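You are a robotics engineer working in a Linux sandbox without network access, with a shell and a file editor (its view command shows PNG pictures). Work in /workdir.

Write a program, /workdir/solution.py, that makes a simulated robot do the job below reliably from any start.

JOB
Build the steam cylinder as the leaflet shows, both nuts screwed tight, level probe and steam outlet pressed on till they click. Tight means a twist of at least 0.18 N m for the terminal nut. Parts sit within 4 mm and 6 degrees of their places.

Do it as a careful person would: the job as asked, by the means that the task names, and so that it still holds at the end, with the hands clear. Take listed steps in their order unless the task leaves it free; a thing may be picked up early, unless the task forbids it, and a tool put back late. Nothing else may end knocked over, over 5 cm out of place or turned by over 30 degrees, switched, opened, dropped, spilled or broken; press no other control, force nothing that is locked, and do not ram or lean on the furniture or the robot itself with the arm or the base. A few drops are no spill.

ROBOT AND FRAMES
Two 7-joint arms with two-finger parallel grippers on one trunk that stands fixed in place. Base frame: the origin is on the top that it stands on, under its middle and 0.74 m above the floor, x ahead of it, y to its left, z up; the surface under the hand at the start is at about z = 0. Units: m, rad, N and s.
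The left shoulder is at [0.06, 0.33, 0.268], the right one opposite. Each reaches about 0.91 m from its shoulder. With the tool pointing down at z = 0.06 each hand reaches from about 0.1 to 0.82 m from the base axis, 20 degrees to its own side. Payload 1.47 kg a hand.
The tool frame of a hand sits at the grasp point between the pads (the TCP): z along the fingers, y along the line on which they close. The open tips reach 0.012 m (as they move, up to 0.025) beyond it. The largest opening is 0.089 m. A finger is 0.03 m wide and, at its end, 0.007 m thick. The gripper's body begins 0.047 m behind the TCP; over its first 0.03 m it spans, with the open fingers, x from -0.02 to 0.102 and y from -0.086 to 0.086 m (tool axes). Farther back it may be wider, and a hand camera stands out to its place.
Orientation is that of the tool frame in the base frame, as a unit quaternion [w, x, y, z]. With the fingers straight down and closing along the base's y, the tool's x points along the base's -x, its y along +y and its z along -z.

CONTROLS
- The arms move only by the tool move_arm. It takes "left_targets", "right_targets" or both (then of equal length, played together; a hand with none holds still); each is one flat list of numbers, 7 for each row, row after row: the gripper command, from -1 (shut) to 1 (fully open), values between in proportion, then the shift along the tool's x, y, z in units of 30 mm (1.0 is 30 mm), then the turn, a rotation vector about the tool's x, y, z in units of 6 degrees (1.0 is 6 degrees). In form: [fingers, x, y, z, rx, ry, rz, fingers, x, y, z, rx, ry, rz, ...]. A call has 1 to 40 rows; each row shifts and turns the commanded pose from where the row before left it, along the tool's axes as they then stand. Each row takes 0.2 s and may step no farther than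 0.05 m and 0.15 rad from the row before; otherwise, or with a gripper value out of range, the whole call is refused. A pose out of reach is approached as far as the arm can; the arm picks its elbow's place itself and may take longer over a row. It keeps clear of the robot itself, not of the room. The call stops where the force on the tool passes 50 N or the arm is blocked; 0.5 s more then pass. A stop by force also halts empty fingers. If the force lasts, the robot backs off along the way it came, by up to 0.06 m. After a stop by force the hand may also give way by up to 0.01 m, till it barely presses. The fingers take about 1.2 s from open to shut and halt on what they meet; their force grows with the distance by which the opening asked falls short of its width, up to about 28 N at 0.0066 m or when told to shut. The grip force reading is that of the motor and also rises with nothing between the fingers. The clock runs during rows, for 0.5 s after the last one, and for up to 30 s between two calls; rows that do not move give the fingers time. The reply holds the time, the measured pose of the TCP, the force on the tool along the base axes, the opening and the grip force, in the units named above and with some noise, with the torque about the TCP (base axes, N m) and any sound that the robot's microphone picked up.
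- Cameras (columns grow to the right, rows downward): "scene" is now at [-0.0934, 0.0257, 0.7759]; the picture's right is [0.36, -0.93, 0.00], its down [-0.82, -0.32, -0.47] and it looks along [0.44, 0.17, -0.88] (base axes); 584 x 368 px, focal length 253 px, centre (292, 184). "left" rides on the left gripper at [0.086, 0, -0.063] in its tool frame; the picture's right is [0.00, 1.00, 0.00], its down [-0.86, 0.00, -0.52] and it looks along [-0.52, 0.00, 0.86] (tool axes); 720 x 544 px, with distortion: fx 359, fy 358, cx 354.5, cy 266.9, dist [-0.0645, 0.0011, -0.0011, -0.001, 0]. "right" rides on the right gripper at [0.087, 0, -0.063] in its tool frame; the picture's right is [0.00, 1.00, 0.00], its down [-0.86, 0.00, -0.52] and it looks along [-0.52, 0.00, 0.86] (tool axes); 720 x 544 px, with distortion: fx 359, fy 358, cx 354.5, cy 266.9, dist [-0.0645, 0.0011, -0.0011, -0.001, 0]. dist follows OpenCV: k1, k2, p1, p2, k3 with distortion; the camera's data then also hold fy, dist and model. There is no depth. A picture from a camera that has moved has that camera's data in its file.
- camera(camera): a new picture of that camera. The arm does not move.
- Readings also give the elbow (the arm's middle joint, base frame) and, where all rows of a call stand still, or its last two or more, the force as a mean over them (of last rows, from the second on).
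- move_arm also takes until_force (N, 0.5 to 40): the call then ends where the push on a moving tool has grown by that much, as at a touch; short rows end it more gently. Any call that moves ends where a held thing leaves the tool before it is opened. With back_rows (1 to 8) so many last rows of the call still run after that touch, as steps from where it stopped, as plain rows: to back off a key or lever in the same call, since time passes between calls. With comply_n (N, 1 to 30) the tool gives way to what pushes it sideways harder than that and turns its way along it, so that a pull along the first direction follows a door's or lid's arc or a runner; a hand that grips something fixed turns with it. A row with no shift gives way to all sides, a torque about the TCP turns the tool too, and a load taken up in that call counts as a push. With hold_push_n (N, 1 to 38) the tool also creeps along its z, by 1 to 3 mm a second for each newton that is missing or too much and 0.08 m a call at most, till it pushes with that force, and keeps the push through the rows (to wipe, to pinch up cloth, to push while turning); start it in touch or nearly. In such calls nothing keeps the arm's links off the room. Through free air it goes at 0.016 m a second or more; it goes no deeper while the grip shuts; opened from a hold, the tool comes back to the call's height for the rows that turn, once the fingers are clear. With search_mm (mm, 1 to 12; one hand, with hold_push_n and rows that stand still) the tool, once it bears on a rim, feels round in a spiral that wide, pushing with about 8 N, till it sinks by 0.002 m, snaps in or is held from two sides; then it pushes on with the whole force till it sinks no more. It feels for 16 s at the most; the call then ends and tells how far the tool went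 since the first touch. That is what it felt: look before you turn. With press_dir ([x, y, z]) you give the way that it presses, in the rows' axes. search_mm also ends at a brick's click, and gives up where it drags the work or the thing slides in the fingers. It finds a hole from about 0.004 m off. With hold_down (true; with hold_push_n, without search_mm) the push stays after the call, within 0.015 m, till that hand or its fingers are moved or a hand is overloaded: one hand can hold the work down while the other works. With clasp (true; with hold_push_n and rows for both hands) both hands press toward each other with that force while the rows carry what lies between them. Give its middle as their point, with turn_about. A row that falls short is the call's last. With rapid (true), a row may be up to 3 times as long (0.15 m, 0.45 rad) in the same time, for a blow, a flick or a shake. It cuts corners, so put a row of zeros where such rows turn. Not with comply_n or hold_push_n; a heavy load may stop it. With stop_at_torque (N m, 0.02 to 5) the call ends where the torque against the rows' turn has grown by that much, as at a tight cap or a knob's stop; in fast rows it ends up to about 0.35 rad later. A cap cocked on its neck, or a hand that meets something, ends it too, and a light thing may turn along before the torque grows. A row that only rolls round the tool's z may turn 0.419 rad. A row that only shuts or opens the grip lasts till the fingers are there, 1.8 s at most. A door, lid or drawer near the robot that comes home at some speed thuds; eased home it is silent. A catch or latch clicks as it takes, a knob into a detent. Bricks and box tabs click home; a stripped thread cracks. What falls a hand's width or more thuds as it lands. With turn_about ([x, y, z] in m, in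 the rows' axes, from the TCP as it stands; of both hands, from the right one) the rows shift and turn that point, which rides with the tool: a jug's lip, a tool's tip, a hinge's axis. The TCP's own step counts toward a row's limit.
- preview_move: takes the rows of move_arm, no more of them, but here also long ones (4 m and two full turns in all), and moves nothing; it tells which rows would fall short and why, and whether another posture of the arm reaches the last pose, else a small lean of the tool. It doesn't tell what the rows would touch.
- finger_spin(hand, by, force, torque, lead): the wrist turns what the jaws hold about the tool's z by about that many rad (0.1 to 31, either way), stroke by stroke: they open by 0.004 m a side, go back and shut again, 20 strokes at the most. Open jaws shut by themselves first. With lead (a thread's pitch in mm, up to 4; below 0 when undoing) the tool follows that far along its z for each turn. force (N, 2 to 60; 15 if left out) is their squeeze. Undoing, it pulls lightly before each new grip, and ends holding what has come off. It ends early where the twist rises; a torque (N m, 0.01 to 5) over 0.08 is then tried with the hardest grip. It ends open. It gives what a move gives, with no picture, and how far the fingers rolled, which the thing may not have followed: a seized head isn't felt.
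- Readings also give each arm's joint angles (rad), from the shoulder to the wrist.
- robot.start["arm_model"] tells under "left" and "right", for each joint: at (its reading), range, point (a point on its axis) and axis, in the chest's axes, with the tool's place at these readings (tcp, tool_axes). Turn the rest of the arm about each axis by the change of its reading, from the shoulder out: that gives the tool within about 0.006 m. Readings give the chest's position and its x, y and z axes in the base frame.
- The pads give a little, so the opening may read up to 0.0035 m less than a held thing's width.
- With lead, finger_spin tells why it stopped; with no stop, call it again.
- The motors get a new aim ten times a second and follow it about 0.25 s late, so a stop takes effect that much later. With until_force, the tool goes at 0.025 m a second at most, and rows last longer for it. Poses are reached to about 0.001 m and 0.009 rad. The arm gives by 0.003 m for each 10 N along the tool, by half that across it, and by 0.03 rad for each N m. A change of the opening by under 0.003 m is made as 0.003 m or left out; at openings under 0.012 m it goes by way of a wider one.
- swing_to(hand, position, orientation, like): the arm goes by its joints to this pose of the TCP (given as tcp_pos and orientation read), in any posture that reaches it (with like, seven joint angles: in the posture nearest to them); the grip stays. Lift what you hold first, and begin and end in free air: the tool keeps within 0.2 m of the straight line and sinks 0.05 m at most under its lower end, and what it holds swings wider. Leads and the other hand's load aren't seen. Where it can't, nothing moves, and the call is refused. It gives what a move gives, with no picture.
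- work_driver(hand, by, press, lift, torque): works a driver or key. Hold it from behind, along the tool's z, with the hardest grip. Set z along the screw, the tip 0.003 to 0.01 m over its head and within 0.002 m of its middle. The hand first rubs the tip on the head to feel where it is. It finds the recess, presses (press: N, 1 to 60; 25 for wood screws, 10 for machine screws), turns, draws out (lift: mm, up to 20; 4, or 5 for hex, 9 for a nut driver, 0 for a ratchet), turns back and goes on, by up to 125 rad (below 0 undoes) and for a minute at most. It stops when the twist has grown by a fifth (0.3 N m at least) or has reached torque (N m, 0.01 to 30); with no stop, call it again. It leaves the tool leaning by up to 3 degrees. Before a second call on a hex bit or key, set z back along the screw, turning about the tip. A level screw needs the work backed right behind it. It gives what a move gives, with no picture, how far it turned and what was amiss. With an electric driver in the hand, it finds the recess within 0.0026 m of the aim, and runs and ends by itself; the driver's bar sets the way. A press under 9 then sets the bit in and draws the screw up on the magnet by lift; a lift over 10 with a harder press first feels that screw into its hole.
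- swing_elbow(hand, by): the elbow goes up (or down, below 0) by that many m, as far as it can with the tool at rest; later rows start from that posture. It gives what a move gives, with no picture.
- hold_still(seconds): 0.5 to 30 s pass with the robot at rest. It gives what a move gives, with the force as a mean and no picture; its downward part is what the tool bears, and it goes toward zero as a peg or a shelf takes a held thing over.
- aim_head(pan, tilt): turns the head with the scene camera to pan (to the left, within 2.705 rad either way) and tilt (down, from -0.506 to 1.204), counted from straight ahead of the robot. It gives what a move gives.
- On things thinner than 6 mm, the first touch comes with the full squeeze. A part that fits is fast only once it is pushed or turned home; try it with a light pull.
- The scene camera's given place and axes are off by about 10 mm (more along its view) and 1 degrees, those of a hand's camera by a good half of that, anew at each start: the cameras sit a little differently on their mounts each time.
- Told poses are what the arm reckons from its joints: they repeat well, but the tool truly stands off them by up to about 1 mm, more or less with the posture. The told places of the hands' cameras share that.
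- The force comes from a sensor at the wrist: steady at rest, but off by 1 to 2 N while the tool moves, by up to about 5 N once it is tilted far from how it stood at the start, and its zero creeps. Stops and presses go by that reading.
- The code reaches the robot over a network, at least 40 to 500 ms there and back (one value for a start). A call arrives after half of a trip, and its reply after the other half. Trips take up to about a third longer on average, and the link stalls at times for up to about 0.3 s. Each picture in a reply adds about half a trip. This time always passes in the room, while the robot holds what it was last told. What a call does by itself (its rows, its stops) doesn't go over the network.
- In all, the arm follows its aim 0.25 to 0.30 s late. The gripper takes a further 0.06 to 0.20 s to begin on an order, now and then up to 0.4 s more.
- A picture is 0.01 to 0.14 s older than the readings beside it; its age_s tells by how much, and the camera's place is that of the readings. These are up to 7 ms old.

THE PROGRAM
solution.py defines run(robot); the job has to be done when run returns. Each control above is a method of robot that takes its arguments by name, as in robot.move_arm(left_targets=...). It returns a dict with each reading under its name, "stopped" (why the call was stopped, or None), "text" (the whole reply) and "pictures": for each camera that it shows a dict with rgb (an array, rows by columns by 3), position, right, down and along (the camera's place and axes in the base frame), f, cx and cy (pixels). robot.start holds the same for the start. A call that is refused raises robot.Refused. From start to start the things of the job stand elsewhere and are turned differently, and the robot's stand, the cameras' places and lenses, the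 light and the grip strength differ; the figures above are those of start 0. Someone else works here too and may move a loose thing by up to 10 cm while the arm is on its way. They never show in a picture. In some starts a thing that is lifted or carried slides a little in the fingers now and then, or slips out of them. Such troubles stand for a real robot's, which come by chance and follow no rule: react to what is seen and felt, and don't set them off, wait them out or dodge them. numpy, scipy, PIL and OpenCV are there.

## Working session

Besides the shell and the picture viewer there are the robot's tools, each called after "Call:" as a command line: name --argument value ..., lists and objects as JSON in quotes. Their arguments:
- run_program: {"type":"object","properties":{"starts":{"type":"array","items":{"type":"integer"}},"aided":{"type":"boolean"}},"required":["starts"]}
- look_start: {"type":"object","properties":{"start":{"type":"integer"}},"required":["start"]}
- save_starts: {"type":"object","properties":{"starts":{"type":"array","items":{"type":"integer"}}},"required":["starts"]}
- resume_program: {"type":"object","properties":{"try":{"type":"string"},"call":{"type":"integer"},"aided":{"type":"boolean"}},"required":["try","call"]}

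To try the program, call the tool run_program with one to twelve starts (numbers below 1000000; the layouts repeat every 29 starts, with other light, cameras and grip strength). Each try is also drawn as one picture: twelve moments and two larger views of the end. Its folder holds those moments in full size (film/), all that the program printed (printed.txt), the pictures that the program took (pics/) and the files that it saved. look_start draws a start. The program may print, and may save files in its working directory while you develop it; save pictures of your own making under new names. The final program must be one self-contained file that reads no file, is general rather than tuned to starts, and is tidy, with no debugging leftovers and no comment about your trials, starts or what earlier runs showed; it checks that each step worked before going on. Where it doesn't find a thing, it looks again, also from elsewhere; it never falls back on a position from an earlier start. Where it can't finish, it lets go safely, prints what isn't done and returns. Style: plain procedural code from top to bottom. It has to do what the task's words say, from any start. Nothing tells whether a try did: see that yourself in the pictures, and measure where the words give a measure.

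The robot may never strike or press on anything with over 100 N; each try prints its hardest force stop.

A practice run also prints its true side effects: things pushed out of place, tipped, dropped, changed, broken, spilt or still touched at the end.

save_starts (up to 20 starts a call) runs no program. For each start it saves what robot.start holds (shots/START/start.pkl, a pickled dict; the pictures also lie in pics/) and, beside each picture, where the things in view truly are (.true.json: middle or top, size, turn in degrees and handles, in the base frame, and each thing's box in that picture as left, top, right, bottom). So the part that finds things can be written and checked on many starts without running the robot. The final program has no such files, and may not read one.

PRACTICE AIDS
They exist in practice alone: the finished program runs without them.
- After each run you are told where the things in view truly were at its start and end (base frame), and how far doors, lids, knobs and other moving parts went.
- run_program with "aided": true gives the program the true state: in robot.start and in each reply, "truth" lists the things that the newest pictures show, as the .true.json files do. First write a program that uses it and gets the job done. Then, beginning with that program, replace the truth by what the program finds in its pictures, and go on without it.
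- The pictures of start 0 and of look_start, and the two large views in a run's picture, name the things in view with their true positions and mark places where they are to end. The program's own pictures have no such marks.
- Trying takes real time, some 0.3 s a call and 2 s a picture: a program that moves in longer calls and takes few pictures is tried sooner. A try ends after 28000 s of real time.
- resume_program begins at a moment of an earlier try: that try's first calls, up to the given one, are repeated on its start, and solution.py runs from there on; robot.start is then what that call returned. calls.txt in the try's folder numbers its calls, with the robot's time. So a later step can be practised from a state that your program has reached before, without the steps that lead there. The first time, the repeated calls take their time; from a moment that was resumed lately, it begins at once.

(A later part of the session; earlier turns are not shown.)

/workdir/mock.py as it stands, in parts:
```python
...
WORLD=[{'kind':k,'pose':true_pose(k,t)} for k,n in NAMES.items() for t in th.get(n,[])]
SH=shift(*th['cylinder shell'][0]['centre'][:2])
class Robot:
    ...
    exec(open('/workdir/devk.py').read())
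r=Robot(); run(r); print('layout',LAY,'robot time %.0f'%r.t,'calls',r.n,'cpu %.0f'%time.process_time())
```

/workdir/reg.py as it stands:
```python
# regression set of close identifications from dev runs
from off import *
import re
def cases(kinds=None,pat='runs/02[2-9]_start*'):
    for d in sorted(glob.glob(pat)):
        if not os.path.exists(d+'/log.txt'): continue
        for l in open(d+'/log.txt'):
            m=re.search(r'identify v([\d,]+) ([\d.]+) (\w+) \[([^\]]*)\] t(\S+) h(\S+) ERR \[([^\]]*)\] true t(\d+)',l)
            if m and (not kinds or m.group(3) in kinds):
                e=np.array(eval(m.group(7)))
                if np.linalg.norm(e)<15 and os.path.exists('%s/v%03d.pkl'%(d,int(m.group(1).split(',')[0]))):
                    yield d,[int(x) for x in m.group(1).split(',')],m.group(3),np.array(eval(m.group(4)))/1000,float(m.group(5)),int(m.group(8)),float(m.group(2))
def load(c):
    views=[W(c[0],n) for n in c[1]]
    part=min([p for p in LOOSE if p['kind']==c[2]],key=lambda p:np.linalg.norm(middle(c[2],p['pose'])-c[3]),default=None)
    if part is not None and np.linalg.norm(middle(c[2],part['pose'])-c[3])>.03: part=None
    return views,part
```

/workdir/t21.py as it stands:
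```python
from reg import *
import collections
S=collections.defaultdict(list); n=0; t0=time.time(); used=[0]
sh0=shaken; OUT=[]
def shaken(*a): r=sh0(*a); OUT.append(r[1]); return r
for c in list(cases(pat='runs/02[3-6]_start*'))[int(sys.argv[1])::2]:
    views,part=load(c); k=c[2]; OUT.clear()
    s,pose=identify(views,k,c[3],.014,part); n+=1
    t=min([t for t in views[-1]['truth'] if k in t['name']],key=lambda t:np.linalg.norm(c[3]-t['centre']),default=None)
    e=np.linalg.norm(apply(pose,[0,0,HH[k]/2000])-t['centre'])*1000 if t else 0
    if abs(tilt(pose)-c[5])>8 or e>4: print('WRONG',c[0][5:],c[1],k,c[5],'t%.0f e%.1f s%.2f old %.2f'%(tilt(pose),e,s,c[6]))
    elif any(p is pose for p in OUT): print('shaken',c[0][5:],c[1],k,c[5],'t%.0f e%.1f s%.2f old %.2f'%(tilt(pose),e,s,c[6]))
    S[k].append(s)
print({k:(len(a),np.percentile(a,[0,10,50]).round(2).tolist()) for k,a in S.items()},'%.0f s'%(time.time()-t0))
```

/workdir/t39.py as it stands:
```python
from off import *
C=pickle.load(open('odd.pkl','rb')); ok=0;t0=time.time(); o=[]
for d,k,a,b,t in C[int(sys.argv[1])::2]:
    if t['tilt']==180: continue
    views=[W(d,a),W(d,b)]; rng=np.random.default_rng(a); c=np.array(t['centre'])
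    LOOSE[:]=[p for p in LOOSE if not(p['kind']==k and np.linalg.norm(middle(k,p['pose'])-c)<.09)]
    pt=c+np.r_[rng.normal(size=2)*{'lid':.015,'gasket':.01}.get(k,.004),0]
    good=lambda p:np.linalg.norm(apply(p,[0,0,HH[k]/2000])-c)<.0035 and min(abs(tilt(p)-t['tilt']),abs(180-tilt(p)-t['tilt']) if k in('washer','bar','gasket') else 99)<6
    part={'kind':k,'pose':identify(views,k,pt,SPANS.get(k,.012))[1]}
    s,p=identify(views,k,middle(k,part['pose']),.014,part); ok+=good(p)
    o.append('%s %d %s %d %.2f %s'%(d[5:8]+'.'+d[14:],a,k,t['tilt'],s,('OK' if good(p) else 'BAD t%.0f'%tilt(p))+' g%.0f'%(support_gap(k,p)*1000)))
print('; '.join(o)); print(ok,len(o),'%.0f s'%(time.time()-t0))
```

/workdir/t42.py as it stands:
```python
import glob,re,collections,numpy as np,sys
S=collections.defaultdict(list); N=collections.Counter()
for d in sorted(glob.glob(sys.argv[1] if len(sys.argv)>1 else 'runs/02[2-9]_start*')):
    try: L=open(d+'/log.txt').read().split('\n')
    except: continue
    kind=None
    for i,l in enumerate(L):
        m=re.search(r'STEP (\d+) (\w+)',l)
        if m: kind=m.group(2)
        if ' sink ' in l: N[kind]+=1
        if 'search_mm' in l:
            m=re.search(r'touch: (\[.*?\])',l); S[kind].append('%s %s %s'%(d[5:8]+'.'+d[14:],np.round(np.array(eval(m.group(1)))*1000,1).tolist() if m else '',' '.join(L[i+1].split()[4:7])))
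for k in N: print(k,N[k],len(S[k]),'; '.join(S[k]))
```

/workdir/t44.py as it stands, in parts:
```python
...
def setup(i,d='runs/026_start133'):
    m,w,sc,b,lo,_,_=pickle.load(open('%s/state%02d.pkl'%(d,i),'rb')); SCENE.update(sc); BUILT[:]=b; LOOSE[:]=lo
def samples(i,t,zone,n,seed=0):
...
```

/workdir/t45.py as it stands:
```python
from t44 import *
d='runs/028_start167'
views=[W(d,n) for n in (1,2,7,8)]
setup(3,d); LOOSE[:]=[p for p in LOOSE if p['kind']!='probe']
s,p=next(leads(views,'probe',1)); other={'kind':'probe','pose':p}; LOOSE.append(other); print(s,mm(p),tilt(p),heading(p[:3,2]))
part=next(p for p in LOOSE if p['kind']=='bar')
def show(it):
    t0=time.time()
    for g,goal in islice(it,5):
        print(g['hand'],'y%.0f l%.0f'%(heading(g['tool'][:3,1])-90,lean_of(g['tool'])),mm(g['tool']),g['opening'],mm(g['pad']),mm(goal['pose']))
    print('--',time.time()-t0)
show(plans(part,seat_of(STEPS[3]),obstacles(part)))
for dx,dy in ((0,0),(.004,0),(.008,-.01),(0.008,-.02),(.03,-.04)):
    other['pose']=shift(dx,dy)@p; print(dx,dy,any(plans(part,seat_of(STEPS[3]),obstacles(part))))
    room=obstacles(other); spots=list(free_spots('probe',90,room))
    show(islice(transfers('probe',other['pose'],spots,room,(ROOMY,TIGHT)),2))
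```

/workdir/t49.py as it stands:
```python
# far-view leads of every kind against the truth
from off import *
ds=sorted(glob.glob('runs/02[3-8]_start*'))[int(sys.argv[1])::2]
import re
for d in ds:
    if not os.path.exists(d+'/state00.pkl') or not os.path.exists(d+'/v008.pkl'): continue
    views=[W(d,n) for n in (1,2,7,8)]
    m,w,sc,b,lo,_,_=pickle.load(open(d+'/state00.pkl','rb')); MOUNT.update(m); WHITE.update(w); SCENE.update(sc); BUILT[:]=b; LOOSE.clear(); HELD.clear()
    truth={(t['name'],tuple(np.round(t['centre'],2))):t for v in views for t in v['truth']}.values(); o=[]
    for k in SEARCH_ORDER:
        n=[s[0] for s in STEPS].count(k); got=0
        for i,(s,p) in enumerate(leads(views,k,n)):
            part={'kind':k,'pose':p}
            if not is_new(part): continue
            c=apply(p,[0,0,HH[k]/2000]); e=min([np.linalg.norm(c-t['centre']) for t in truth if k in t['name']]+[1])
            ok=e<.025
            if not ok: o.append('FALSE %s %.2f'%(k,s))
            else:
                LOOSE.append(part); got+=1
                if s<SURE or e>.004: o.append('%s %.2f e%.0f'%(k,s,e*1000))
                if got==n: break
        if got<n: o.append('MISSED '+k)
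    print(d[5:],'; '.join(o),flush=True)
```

```bash
cd /workdir && sed -i 's/SCENE.update(sc); BUILT\[:\]=b; LOOSE\[:\]=lo$/MOUNT.update(m); WHITE.update(w); SCENE.update(sc); BUILT[:]=b; LOOSE[:]=lo/' t44.py && python3 t45.py; cat a.txt
```

```text
0.3467960877460471 [168.5 162.1  20.3] 90.00183017524529 -52.74828601542963
left y-270 l33 [225.6 132.3  52.6] 0.031 [11.   0.  19.8] [ 445.5 -178.4   12. ]
left y-90 l-30 [225.6 133.5  52.7] 0.031 [-11.    0.   19.8] [ 445.5 -178.4   12. ]
right y-270 l33 [225.6 132.3  52.6] 0.031 [11.   0.  19.8] [ 445.5 -178.4   12. ]
left y-270 l33 [225.6 132.3  52.6] 0.031 [11.   0.  19.8] [ 395.5 -178.4   12. ]
left y-90 l-30 [225.6 133.5  52.7] 0.031 [-11.    0.   19.8] [ 395.5 -178.4   12. ]
-- 2.7588720321655273
0 0 True
right y-53 l0 [179.4 147.8  38.9] 0.018799999999999997 [ 0.   0.  18.6] [ 413.6 -210.3   20. ]
right y-233 l0 [179.4 147.8  38.9] 0.018799999999999997 [ 0.   0.  18.6] [ 413.6 -210.3   20. ]
-- 0.17200851440429688
0.004 0 False
right y-53 l0 [178.5 154.2  38.9] 0.018799999999999997 [-8.   0.  18.6] [ 413.6 -210.3   20. ]
right y-233 l0 [178.5 154.2  38.9] 0.018799999999999997 [ 8.   0.  18.6] [ 413.6 -210.3   20. ]
-- 0.29395365715026855
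0.008 -0.01 True
right y-53 l0 [178.1 140.8  41.1] 0.018799999999999997 [-8.   0.  21.4] [ 413.6 -210.3   20. ]
right y-53 l0 [178.1 140.8  41.2] 0.018799999999999997 [-8.   0.  21.6] [ 413.6 -210.3   20. ]
-- 2.1355092525482178
0.008 -0.02 True
right y-53 l0 [178.1 130.8  41.1] 0.018799999999999997 [-8.   0.  21.4] [ 413.6 -210.3   20. ]
right y-53 l0 [178.1 130.8  41.2] 0.018799999999999997 [-8.   0.  21.6] [ 413.6 -210.3   20. ]
-- 2.044214963912964
0.03 -0.04 True
right y-53 l0 [231.2  79.1  38.5] 0.03 [ 8.   0.  18.1] [ 413.6 -210.3   20. ]
left y-233 l0 [231.2  79.1  38.5] 0.03 [-8.   0.  18.1] [ 413.6 -210.3   20. ]
-- 0.07782936096191406
```

```bash
cd /workdir && sed -i "s|^SH=shift(\*th|if os.environ.get('NUDGE'):\n    for p in WORLD:\n        if p['kind']=='probe': p['pose']=shift(*eval(os.environ['NUDGE']))@p['pose']\nSH=shift(*th|" mock.py && NUDGE=0.006,0 python3 mock.py 22; cat a.txt; (python3 t21.py 1 > b.txt 2>&1; python3 t39.py 1 >> b.txt 2>&1) &
```

```text
     63   2s strainer right y-165 l0 w13
    117   3s electrode left y-180 l0 w6
    170   4s electrode right y-180 l0 w6
    229   6s bar right y-90 l-45 w26
    270   7s bar right y-90 l0 w26
    322   8s gasket left y-225 l0 w8
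    366   9s lid left y-180 l0 w24
    412  10s washer left y-225 l0 w24
    460  12s washer right y-135 l0 w24
    505  13s nut left y-240 l0 w26
    537  14s nut left y-124 l0 w0
    721  14s nut right y-150 l0 w26
    757  15s nut left y-139 l0 w0
    945  17s probe right y-51 l0 w16
    983  18s probe right y45 l-68 w16
   1057  20s outlet right y-157 l-68 w23
The steam cylinder is built.
layout 22 robot time 1141 calls 476 cpu 21
```

```bash
cd /workdir && sleep 420; cat a.txt b.txt; pgrep -af "t21|t39"
```

```text
WRONG 026_start144 [80, 81] nut 90 t90 e4.4 s0.45 old 0.45
{'strainer': (17, [0.47, 0.58, 0.61]), 'electrode': (18, [0.41, 0.42, 0.44]), 'bar': (17, [0.56, 0.62, 0.64]), 'gasket': (7, [0.66, 0.67, 0.74]), 'washer': (20, [0.53, 0.55, 0.59]), 'nut': (34, [0.42, 0.45, 0.52]), 'probe': (20, [0.37, 0.42, 0.45]), 'outlet': (13, [0.4, 0.42, 0.48]), 'lid': (9, [0.57, 0.57, 0.58])} 111 s
023.103 61 probe 104 0.38 OK g-1; 023.103 90 probe 103 0.45 OK g-1; 023.106 77 nut 57 0.55 OK g0; 023.112 75 nut 68 0.51 OK g-0; 023.92 99 outlet 77 0.54 OK g-0; 023.98 156 nut 58 0.53 OK g-1; 026.124 86 outlet 108 0.44 OK g2; 026.133 52 gasket 0 0.74 OK g-0; 027.129 160 gasket 20 0.65 OK g-4; 027.130 352 electrode 69 0.14 BAD t94 g2; 027.131 360 outlet 127 0.44 OK g-0; 027.131 173 electrode 108 0.11 BAD t94 g-0; 027.131 167 bar 12 0.69 OK g1; 027.134 355 nut 17 0.13 BAD t90 g-0; 027.134 227 bar 20 0.63 OK g-6; 027.134 403 nut 24 0.20 BAD t90 g-0; 027.134 725 outlet 17 0.18 BAD t101 g-3; 027.136 128 bar 17 0.61 OK g-7; 027.136 406 bar 14 0.68 OK g-6; 027.136 318 lid 0 0.53 OK g-2; 027.136 357 nut 27 0.64 OK g-3; 027.136 437 bar 14 0.68 OK g-6; 027.136 467 nut 20 0.49 BAD t163 g-4; 027.136 487 lid 0 0.51 OK g-3; 027.137 42 electrode 25 0.35 BAD t101 g-9; 027.137 188 electrode 66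 0.13 BAD t94 g2; 027.137 258 washer 90 0.43 OK g-1; 027.137 582 electrode 66 0.12 BAD t94 g-3; 027.137 371 gasket 14 0.68 OK g-1; 027.137 889 gasket 16 0.68 OK g-3
21 30 178 s
{'strainer': (17, [0.4, 0.49, 0.6]), 'electrode': (17, [0.4, 0.4, 0.44]), 'bar': (18, [0.57, 0.58, 0.62]), 'lid': (7, [0.54, 0.56, 0.59]), 'washer': (19, [0.53, 0.54, 0.56]), 'nut': (35, [0.32, 0.43, 0.52]), 'probe': (19, [0.42, 0.42, 0.46]), 'outlet': (13, [0.42, 0.43, 0.5]), 'gasket': (10, [0.63, 0.64, 0.71])} 123 s
023.103 55 probe 104 0.39 BAD t77 g-3; 023.103 89 probe 103 0.42 OK g-0; 023.106 76 nut 57 0.51 OK g-1; 023.112 84 nut 67 0.47 OK g0; 023.92 100 outlet 77 0.49 OK g-1; 023.98 145 nut 59 0.53 OK g-1; 026.124 97 outlet 108 0.53 OK g-0; 026.133 53 gasket 0 0.69 OK g-0; 027.129 176 gasket 20 0.65 OK g-6; 027.130 339 electrode 69 0.14 BAD t94 g2; 027.131 361 outlet 127 0.51 OK g1; 027.131 147 electrode 108 0.19 BAD t94 g-0; 027.131 176 bar 12 0.61 OK g1; 027.134 351 nut 17 0.14 BAD t90 g0; 027.134 249 bar 20 0.63 OK g-5; 027.134 404 nut 24 0.16 BAD t90 g0; 027.134 745 outlet 17 0.15 BAD t101 g-3; 027.136 108 bar 17 0.65 OK g-7; 027.136 428 bar 14 0.68 OK g-6; 027.136 273 lid 0 0.61 OK g-2; 027.136 358 nut 27 0.64 OK g-2; 027.136 438 bar 14 0.65 OK g-6; 027.136 468 nut 20 0.58 BAD t19 g-3; 027.136 488 lid 0 0.51 OK g-4; 027.137 60 electrode 25 0.12 BAD t94 g-0; 027.137 189 electrode 66 0.11 BAD t94 g1; 027.137 226 washer 90 0.40 OK g-0; 027.137 657 electrode 66 0.11 BAD t94 g-3; 027.137 362 gasket 14 0.71 OK g-2; 027.137 888 gasket 16 0.68 OK g-3
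20 30 169 s
```

```bash
cd /workdir && (NUDGE=0.004,-0.006 python3 mock.py 22 dev | tail -16 > a.txt &) ; NUDGE=0.002,-0.02 python3 mock.py 22 | tail -18; sleep 5; cat a.txt; cat allmock.sh
```

```text
     63   2s strainer right y-165 l0 w13
    117   3s electrode left y-180 l0 w6
    170   4s electrode right y-180 l0 w6
    229   6s bar right y-90 l-30 w26
    269   7s bar right y-90 l0 w26
    320   8s gasket left y-225 l0 w8
    364   9s lid left y-180 l0 w24
    410  10s washer left y-225 l0 w24
    458  11s washer right y-135 l0 w24
    503  12s nut left y-240 l0 w26
    535  13s nut left y-124 l0 w0
    719  14s nut right y-150 l0 w26
    755  15s nut left y-139 l0 w0
    937  16s probe right y-51 l0 w16
    970  17s probe right y45 l-68 w16
   1045  19s outlet right y-157 l-68 w23
The steam cylinder is built.
layout 22 robot time 1128 calls 468 cpu 20
    170   4s electrode right y-180 l0 w6
    229   6s bar right y-90 l-45 w26
    270   7s bar right y-90 l0 w26
    322   8s gasket left y-225 l0 w8
    366   9s lid left y-180 l0 w24
    412  10s washer left y-225 l0 w24
    460  11s washer right y-135 l0 w24
    504  13s nut left y-240 l0 w26
    536  13s nut left y-124 l0 w0
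    721  14s nut right y-150 l0 w26
    757  15s nut left y-139 l0 w0
    942  17s probe right y-51 l0 w16
    977  18s probe right y45 l-68 w16
   1052  20s outlet right y-157 l-68 w23
The steam cylinder is built.
layout 22 robot time 1135 calls 474 cpu 21
seq 0 28 | xargs -P2 -I{} sh -c 'python3 mock.py {} > /tmp/mock{}.txt 2>&1'
for i in $(seq 0 28); do echo "$(tail -1 /tmp/mock$i.txt) picks $(grep -c ' w[1-9]' /tmp/mock$i.txt) $(grep -h -E 'Trying|Stopped|Not done|Error' /tmp/mock$i.txt | head -2 | tr '\n' ' ')"; done
```

```bash
cd /workdir && cat >> mock.py.tmp <<'E'
E
rm mock.py.tmp; sed -i "s|^r=Robot(); run(r)|if os.environ.get('FORCE'):\n    tr0=transfers\n    def transfers(kind,pose,goals,room,margins): return tr0(kind,pose,goals,room,(0.007,) if kind=='bar' else margins)\nr=Robot(); run(r)|" mock.py && FORCE=1 python3 mock.py 22 dev | tail -20; bash allmock.sh
```

```text
     63   2s strainer right y-165 l0 w13
    117   3s electrode left y-180 l0 w6
    170   4s electrode right y-180 l0 w6
    229   6s bar right y-90 l-45 w26
    270   7s bar right y-90 l0 w26
    322   8s gasket left y-225 l0 w8
    366   9s lid left y-180 l0 w24
    412  10s washer left y-225 l0 w24
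    460  12s washer right y-135 l0 w24
    505  13s nut left y-240 l0 w26
    537  14s nut left y-124 l0 w0
    721  14s nut right y-150 l0 w26
    757  15s nut left y-139 l0 w0
    939  17s probe right y-51 l0 w16
    972  18s probe right y45 l-68 w16
   1046  20s outlet right y-157 l-68 w23
The steam cylinder is built.
layout 22 robot time 1130 calls 470 cpu 21
layout 0 robot time 1149 calls 490 cpu 23 picks 15 
layout 1 robot time 1274 calls 562 cpu 29 picks 17 
layout 2 robot time 1158 calls 490 cpu 23 picks 15 
layout 3 robot time 1167 calls 496 cpu 24 picks 15 
layout 4 robot time 1253 calls 546 cpu 41 picks 18 
layout 5 robot time 1172 calls 502 cpu 23 picks 15 
layout 6 robot time 1162 calls 495 cpu 22 picks 15 
layout 7 robot time 1244 calls 535 cpu 33 picks 17 
layout 8 robot time 1151 calls 488 cpu 24 picks 15 
layout 9 robot time 1140 calls 483 cpu 25 picks 15 
layout 10 robot time 1184 calls 507 cpu 31 picks 15 
layout 11 robot time 1262 calls 552 cpu 40 picks 17 
layout 12 robot time 1254 calls 548 cpu 43 picks 18 
layout 13 robot time 1166 calls 495 cpu 24 picks 15 
layout 14 robot time 1177 calls 505 cpu 24 picks 15 
layout 15 robot time 1168 calls 503 cpu 24 picks 15 
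layout 16 robot time 1241 calls 530 cpu 27 picks 16 
layout 17 robot time 1180 calls 505 cpu 25 picks 15 
layout 18 robot time 1227 calls 534 cpu 26 picks 16 
layout 19 robot time 1226 calls 521 cpu 39 picks 16 
layout 20 robot time 1208 calls 520 cpu 30 picks 16 
layout 21 robot time 1181 calls 505 cpu 23 picks 15 
layout 22 robot time 1130 calls 470 cpu 21 picks 14 
layout 23 robot time 1166 calls 501 cpu 23 picks 15 
layout 24 robot time 1149 calls 488 cpu 23 picks 15 
layout 25 robot time 1207 calls 519 cpu 25 picks 16 
layout 26 robot time 1163 calls 499 cpu 24 picks 15 
layout 27 robot time 1111 calls 468 cpu 20 picks 14 
layout 28 robot time 1150 calls 488 cpu 24 picks 15 
```

```bash
cd /workdir && sed -i "s|p\['pose'\]=shift(\*eval(os.environ\['NUDGE'\]))@p\['pose'\]|p['pose']=shift(*eval(os.environ['NUDGE']))@shift(.1685,.1621,.02)@about_z(-52.7)@about_y(90)|" mock.py && NUDGE=0.004,0 python3 mock.py 22 dev | tail -20
```

```text
     63   2s strainer right y-165 l0 w13
    117   3s electrode left y-180 l0 w6
    170   4s electrode right y-180 l0 w6
    245   9s probe right y-53 l0 w5
    293  11s bar left y90 l33 w26
    340  12s bar left y-180 l0 w26
    391  14s gasket left y-225 l0 w8
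    435  15s lid left y-180 l0 w24
    480  16s washer left y-225 l0 w24
    527  17s washer right y-135 l0 w24
    572  18s nut left y-240 l0 w26
    604  19s nut left y-124 l0 w0
    789  20s nut right y-150 l0 w26
    824  20s nut left y-139 l0 w0
   1006  21s probe right y45 l-68 w16
   1081  23s outlet right y-157 l-68 w23
The steam cylinder is built.
layout 22 robot time 1164 calls 486 cpu 24
```

```bash
cd /workdir && grep -E "sink False|PRINT|DROP|UNREACH" runs/028*/log.txt | cut -c1-200 | grep -v start167; python3 t42.py 'runs/028*' | cut -c1-220 | tail -40
```

```text
runs/028_start146/log.txt:1019.5   60 #424 PRINT Trying again: the left hand was stopped: stopped in row 1 (left hand): the force on the tool passed its limit at 50 N (the readings are from after the 
runs/028_start146/log.txt:1603.7   90 #651 PRINT The steam cylinder is built.
runs/028_start152/log.txt:1482.5   66 #587 PRINT The steam cylinder is built.
runs/028_start158/log.txt:1340.5   58 #559 PRINT The steam cylinder is built.
runs/028_start159/log.txt: 433.0   31 #177   DROP bar 4.3 s after pick at [444.5, -280.4, 38.4] now [444.3, -280.2, 178.2] move_arm False
runs/028_start159/log.txt: 433.0   31 #177 PRINT Trying again: the right hand was stopped: stopped in row 5 (right hand): the held thing left the tool; the commanded pose is now the measured one
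runs/028_start159/log.txt: 622.8   47 #256   DROP gasket 13.8 s after pick at [335.5, 295.3, 48.3] now [403.8, 131.8, 198.2] move_arm False
runs/028_start159/log.txt: 622.8   47 #256 PRINT Trying again: the gasket has slipped
runs/028_start159/log.txt:1005.1   73 #416   DROP nut 6.0 s after pick at [281.6, -222.2, 40.8] now [281.6, -222.8, 288.2] move_arm True
runs/028_start159/log.txt:1005.1   73 #416 PRINT Trying again: the left hand was stopped: stopped in row 7 (left hand): the held thing left the tool; the commanded pose is now the measured one
runs/028_start159/log.txt:1876.4  116 #653   DROP probe 5.5 s after pick at [451.3, -268.8, 36.8] now [451.6, -267.7, 283.5] move_arm True
runs/028_start159/log.txt:1876.4  116 #653 PRINT Trying again: the right hand was stopped: stopped in row 7 (right hand): the held thing left the tool; the commanded pose is now the measured one
runs/028_start159/log.txt:2090.5  132 #749   DROP outlet 2.4 s after pick at [272.9, -274.6, 42.1] now [273.0, -274.1, 71.0] move_arm False
runs/028_start159/log.txt:2090.5  132 #749 PRINT Trying again: the outlet has slipped
runs/028_start159/log.txt:2164.7  136 #781   UNREACHABLE
runs/028_start159/log.txt:2270.0  138 #828 PRINT The steam cylinder is built.
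runs/028_start160/log.txt: 632.3   40 #320   DROP nut 3.7 s after pick at [208.9, 36.6, 40.8] now [209.3, 36.7, 173.4] move_arm False
runs/028_start160/log.txt: 632.3   40 #320 PRINT Trying again: the right hand was stopped: stopped in row 4 (right hand): the held thing left the tool; the commanded pose is now the measured one
runs/028_start160/log.txt:1399.2   69 #600 PRINT The steam cylinder is built.
runs/028_start161/log.txt: 594.7   65 #273 PRINT Trying again: no way was found to grip the washer
runs/028_start161/log.txt: 803.5   91 #354 PRINT Trying again: no way was found to grip the washer
runs/028_start161/log.txt:1757.9  130 #684 PRINT The steam cylinder is built.
runs/028_start163/log.txt: 203.1   28 #99 PRINT Trying again: the electrode cannot be brought to its place in this grip
runs/028_start163/log.txt:1486.2   85 #648 PRINT The steam cylinder is built.
runs/028_start165/log.txt:1197.2   62 #444 PRINT Trying again: the probe is no longer where it was
runs/028_start165/log.txt:1536.1   82 #620 PRINT The steam cylinder is built.
runs/028_start166/log.txt: 644.3   43 #319   DROP nut 4.2 s after pick at [276.7, -42.1, 40.8] now [276.8, -42.4, 241.1] move_arm True
runs/028_start166/log.txt: 644.3   43 #319 PRINT Trying again: the left hand was stopped: stopped in row 7 (left hand): the held thing left the tool; the commanded pose is now the measured one
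runs/028_start166/log.txt:1008.9   63 #431   UNREACHABLE
runs/028_start166/log.txt:1580.2   82 #654 PRINT The steam cylinder is built.
runs/028_start168/log.txt:1324.0   62 #554 PRINT The steam cylinder is built.
runs/028_start169/log.txt: 187.1   25 #85 PRINT Trying again: the electrode cannot be brought to its place in this grip
runs/028_start169/log.txt:1449.6   75 #596 PRINT The steam cylinder is built.
strainer 12 0 
electrode 24 0 
bar 33 2 028.159 [-0.5, -0.5, -26.8] True dz -23.8; 028.166 [0.2, -2.3, -30.0] True dz -25.8
gasket 11 0 
lid 22 4 028.146 [-6.0, 2.0, -2.4] True dz 0.8; 028.159 [-3.7, 2.4, -2.0] True dz 0.4; 028.160 [-0.3, 1.2, -0.6] True dz 0.3; 028.165 [-0.9, -1.4, -3.6] True dz -0.1
washer 22 4 028.158 [-3.4, -1.9, -0.6] True dz -1.9; 028.159 [-0.9, -2.0, -18.3] True dz 1.7; 028.159 [-0.9, -0.8, -21.1] True dz -0.8; 028.161 [-2.2, -2.0, -0.9] True dz -1.0
nut 22 1 028.159 [3.8, -2.5, -1.3] True dz -3.2
probe 11 7 028.152 [0.2, -1.0, -19.4] True dz -10.1; 028.158 [0.1, -1.4, -11.4] True dz -3.1; 028.159 [-0.3, 0.6, -11.8] True dz -1.5; 028.165 [-0.6, 0.2, -10.7] True dz -2.8; 028.166 [0.2, -0.6, -17.9] True dz -9.6; 028
outlet 11 3 028.146 [-0.6, -0.1, -11.5] True dz 0.5; 028.159 [-0.9, 2.5, -13.5] True dz 1.2; 028.160 [-0.8, 1.0, -12.1] True dz 0.1
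```

```bash
cd /workdir && rm -rf src_028b && cp -r src src_029 && cat loader.py && diff loader.py solution.py; df -h /workdir | tail -1
```

```text
import glob
SAVE=True
for f in sorted(glob.glob('/workdir/src/*.py'))+['/workdir/devk.py']: exec(compile(open(f).read(),f,'exec'))
/dev/vda        252G   17G   65G  21% /
```

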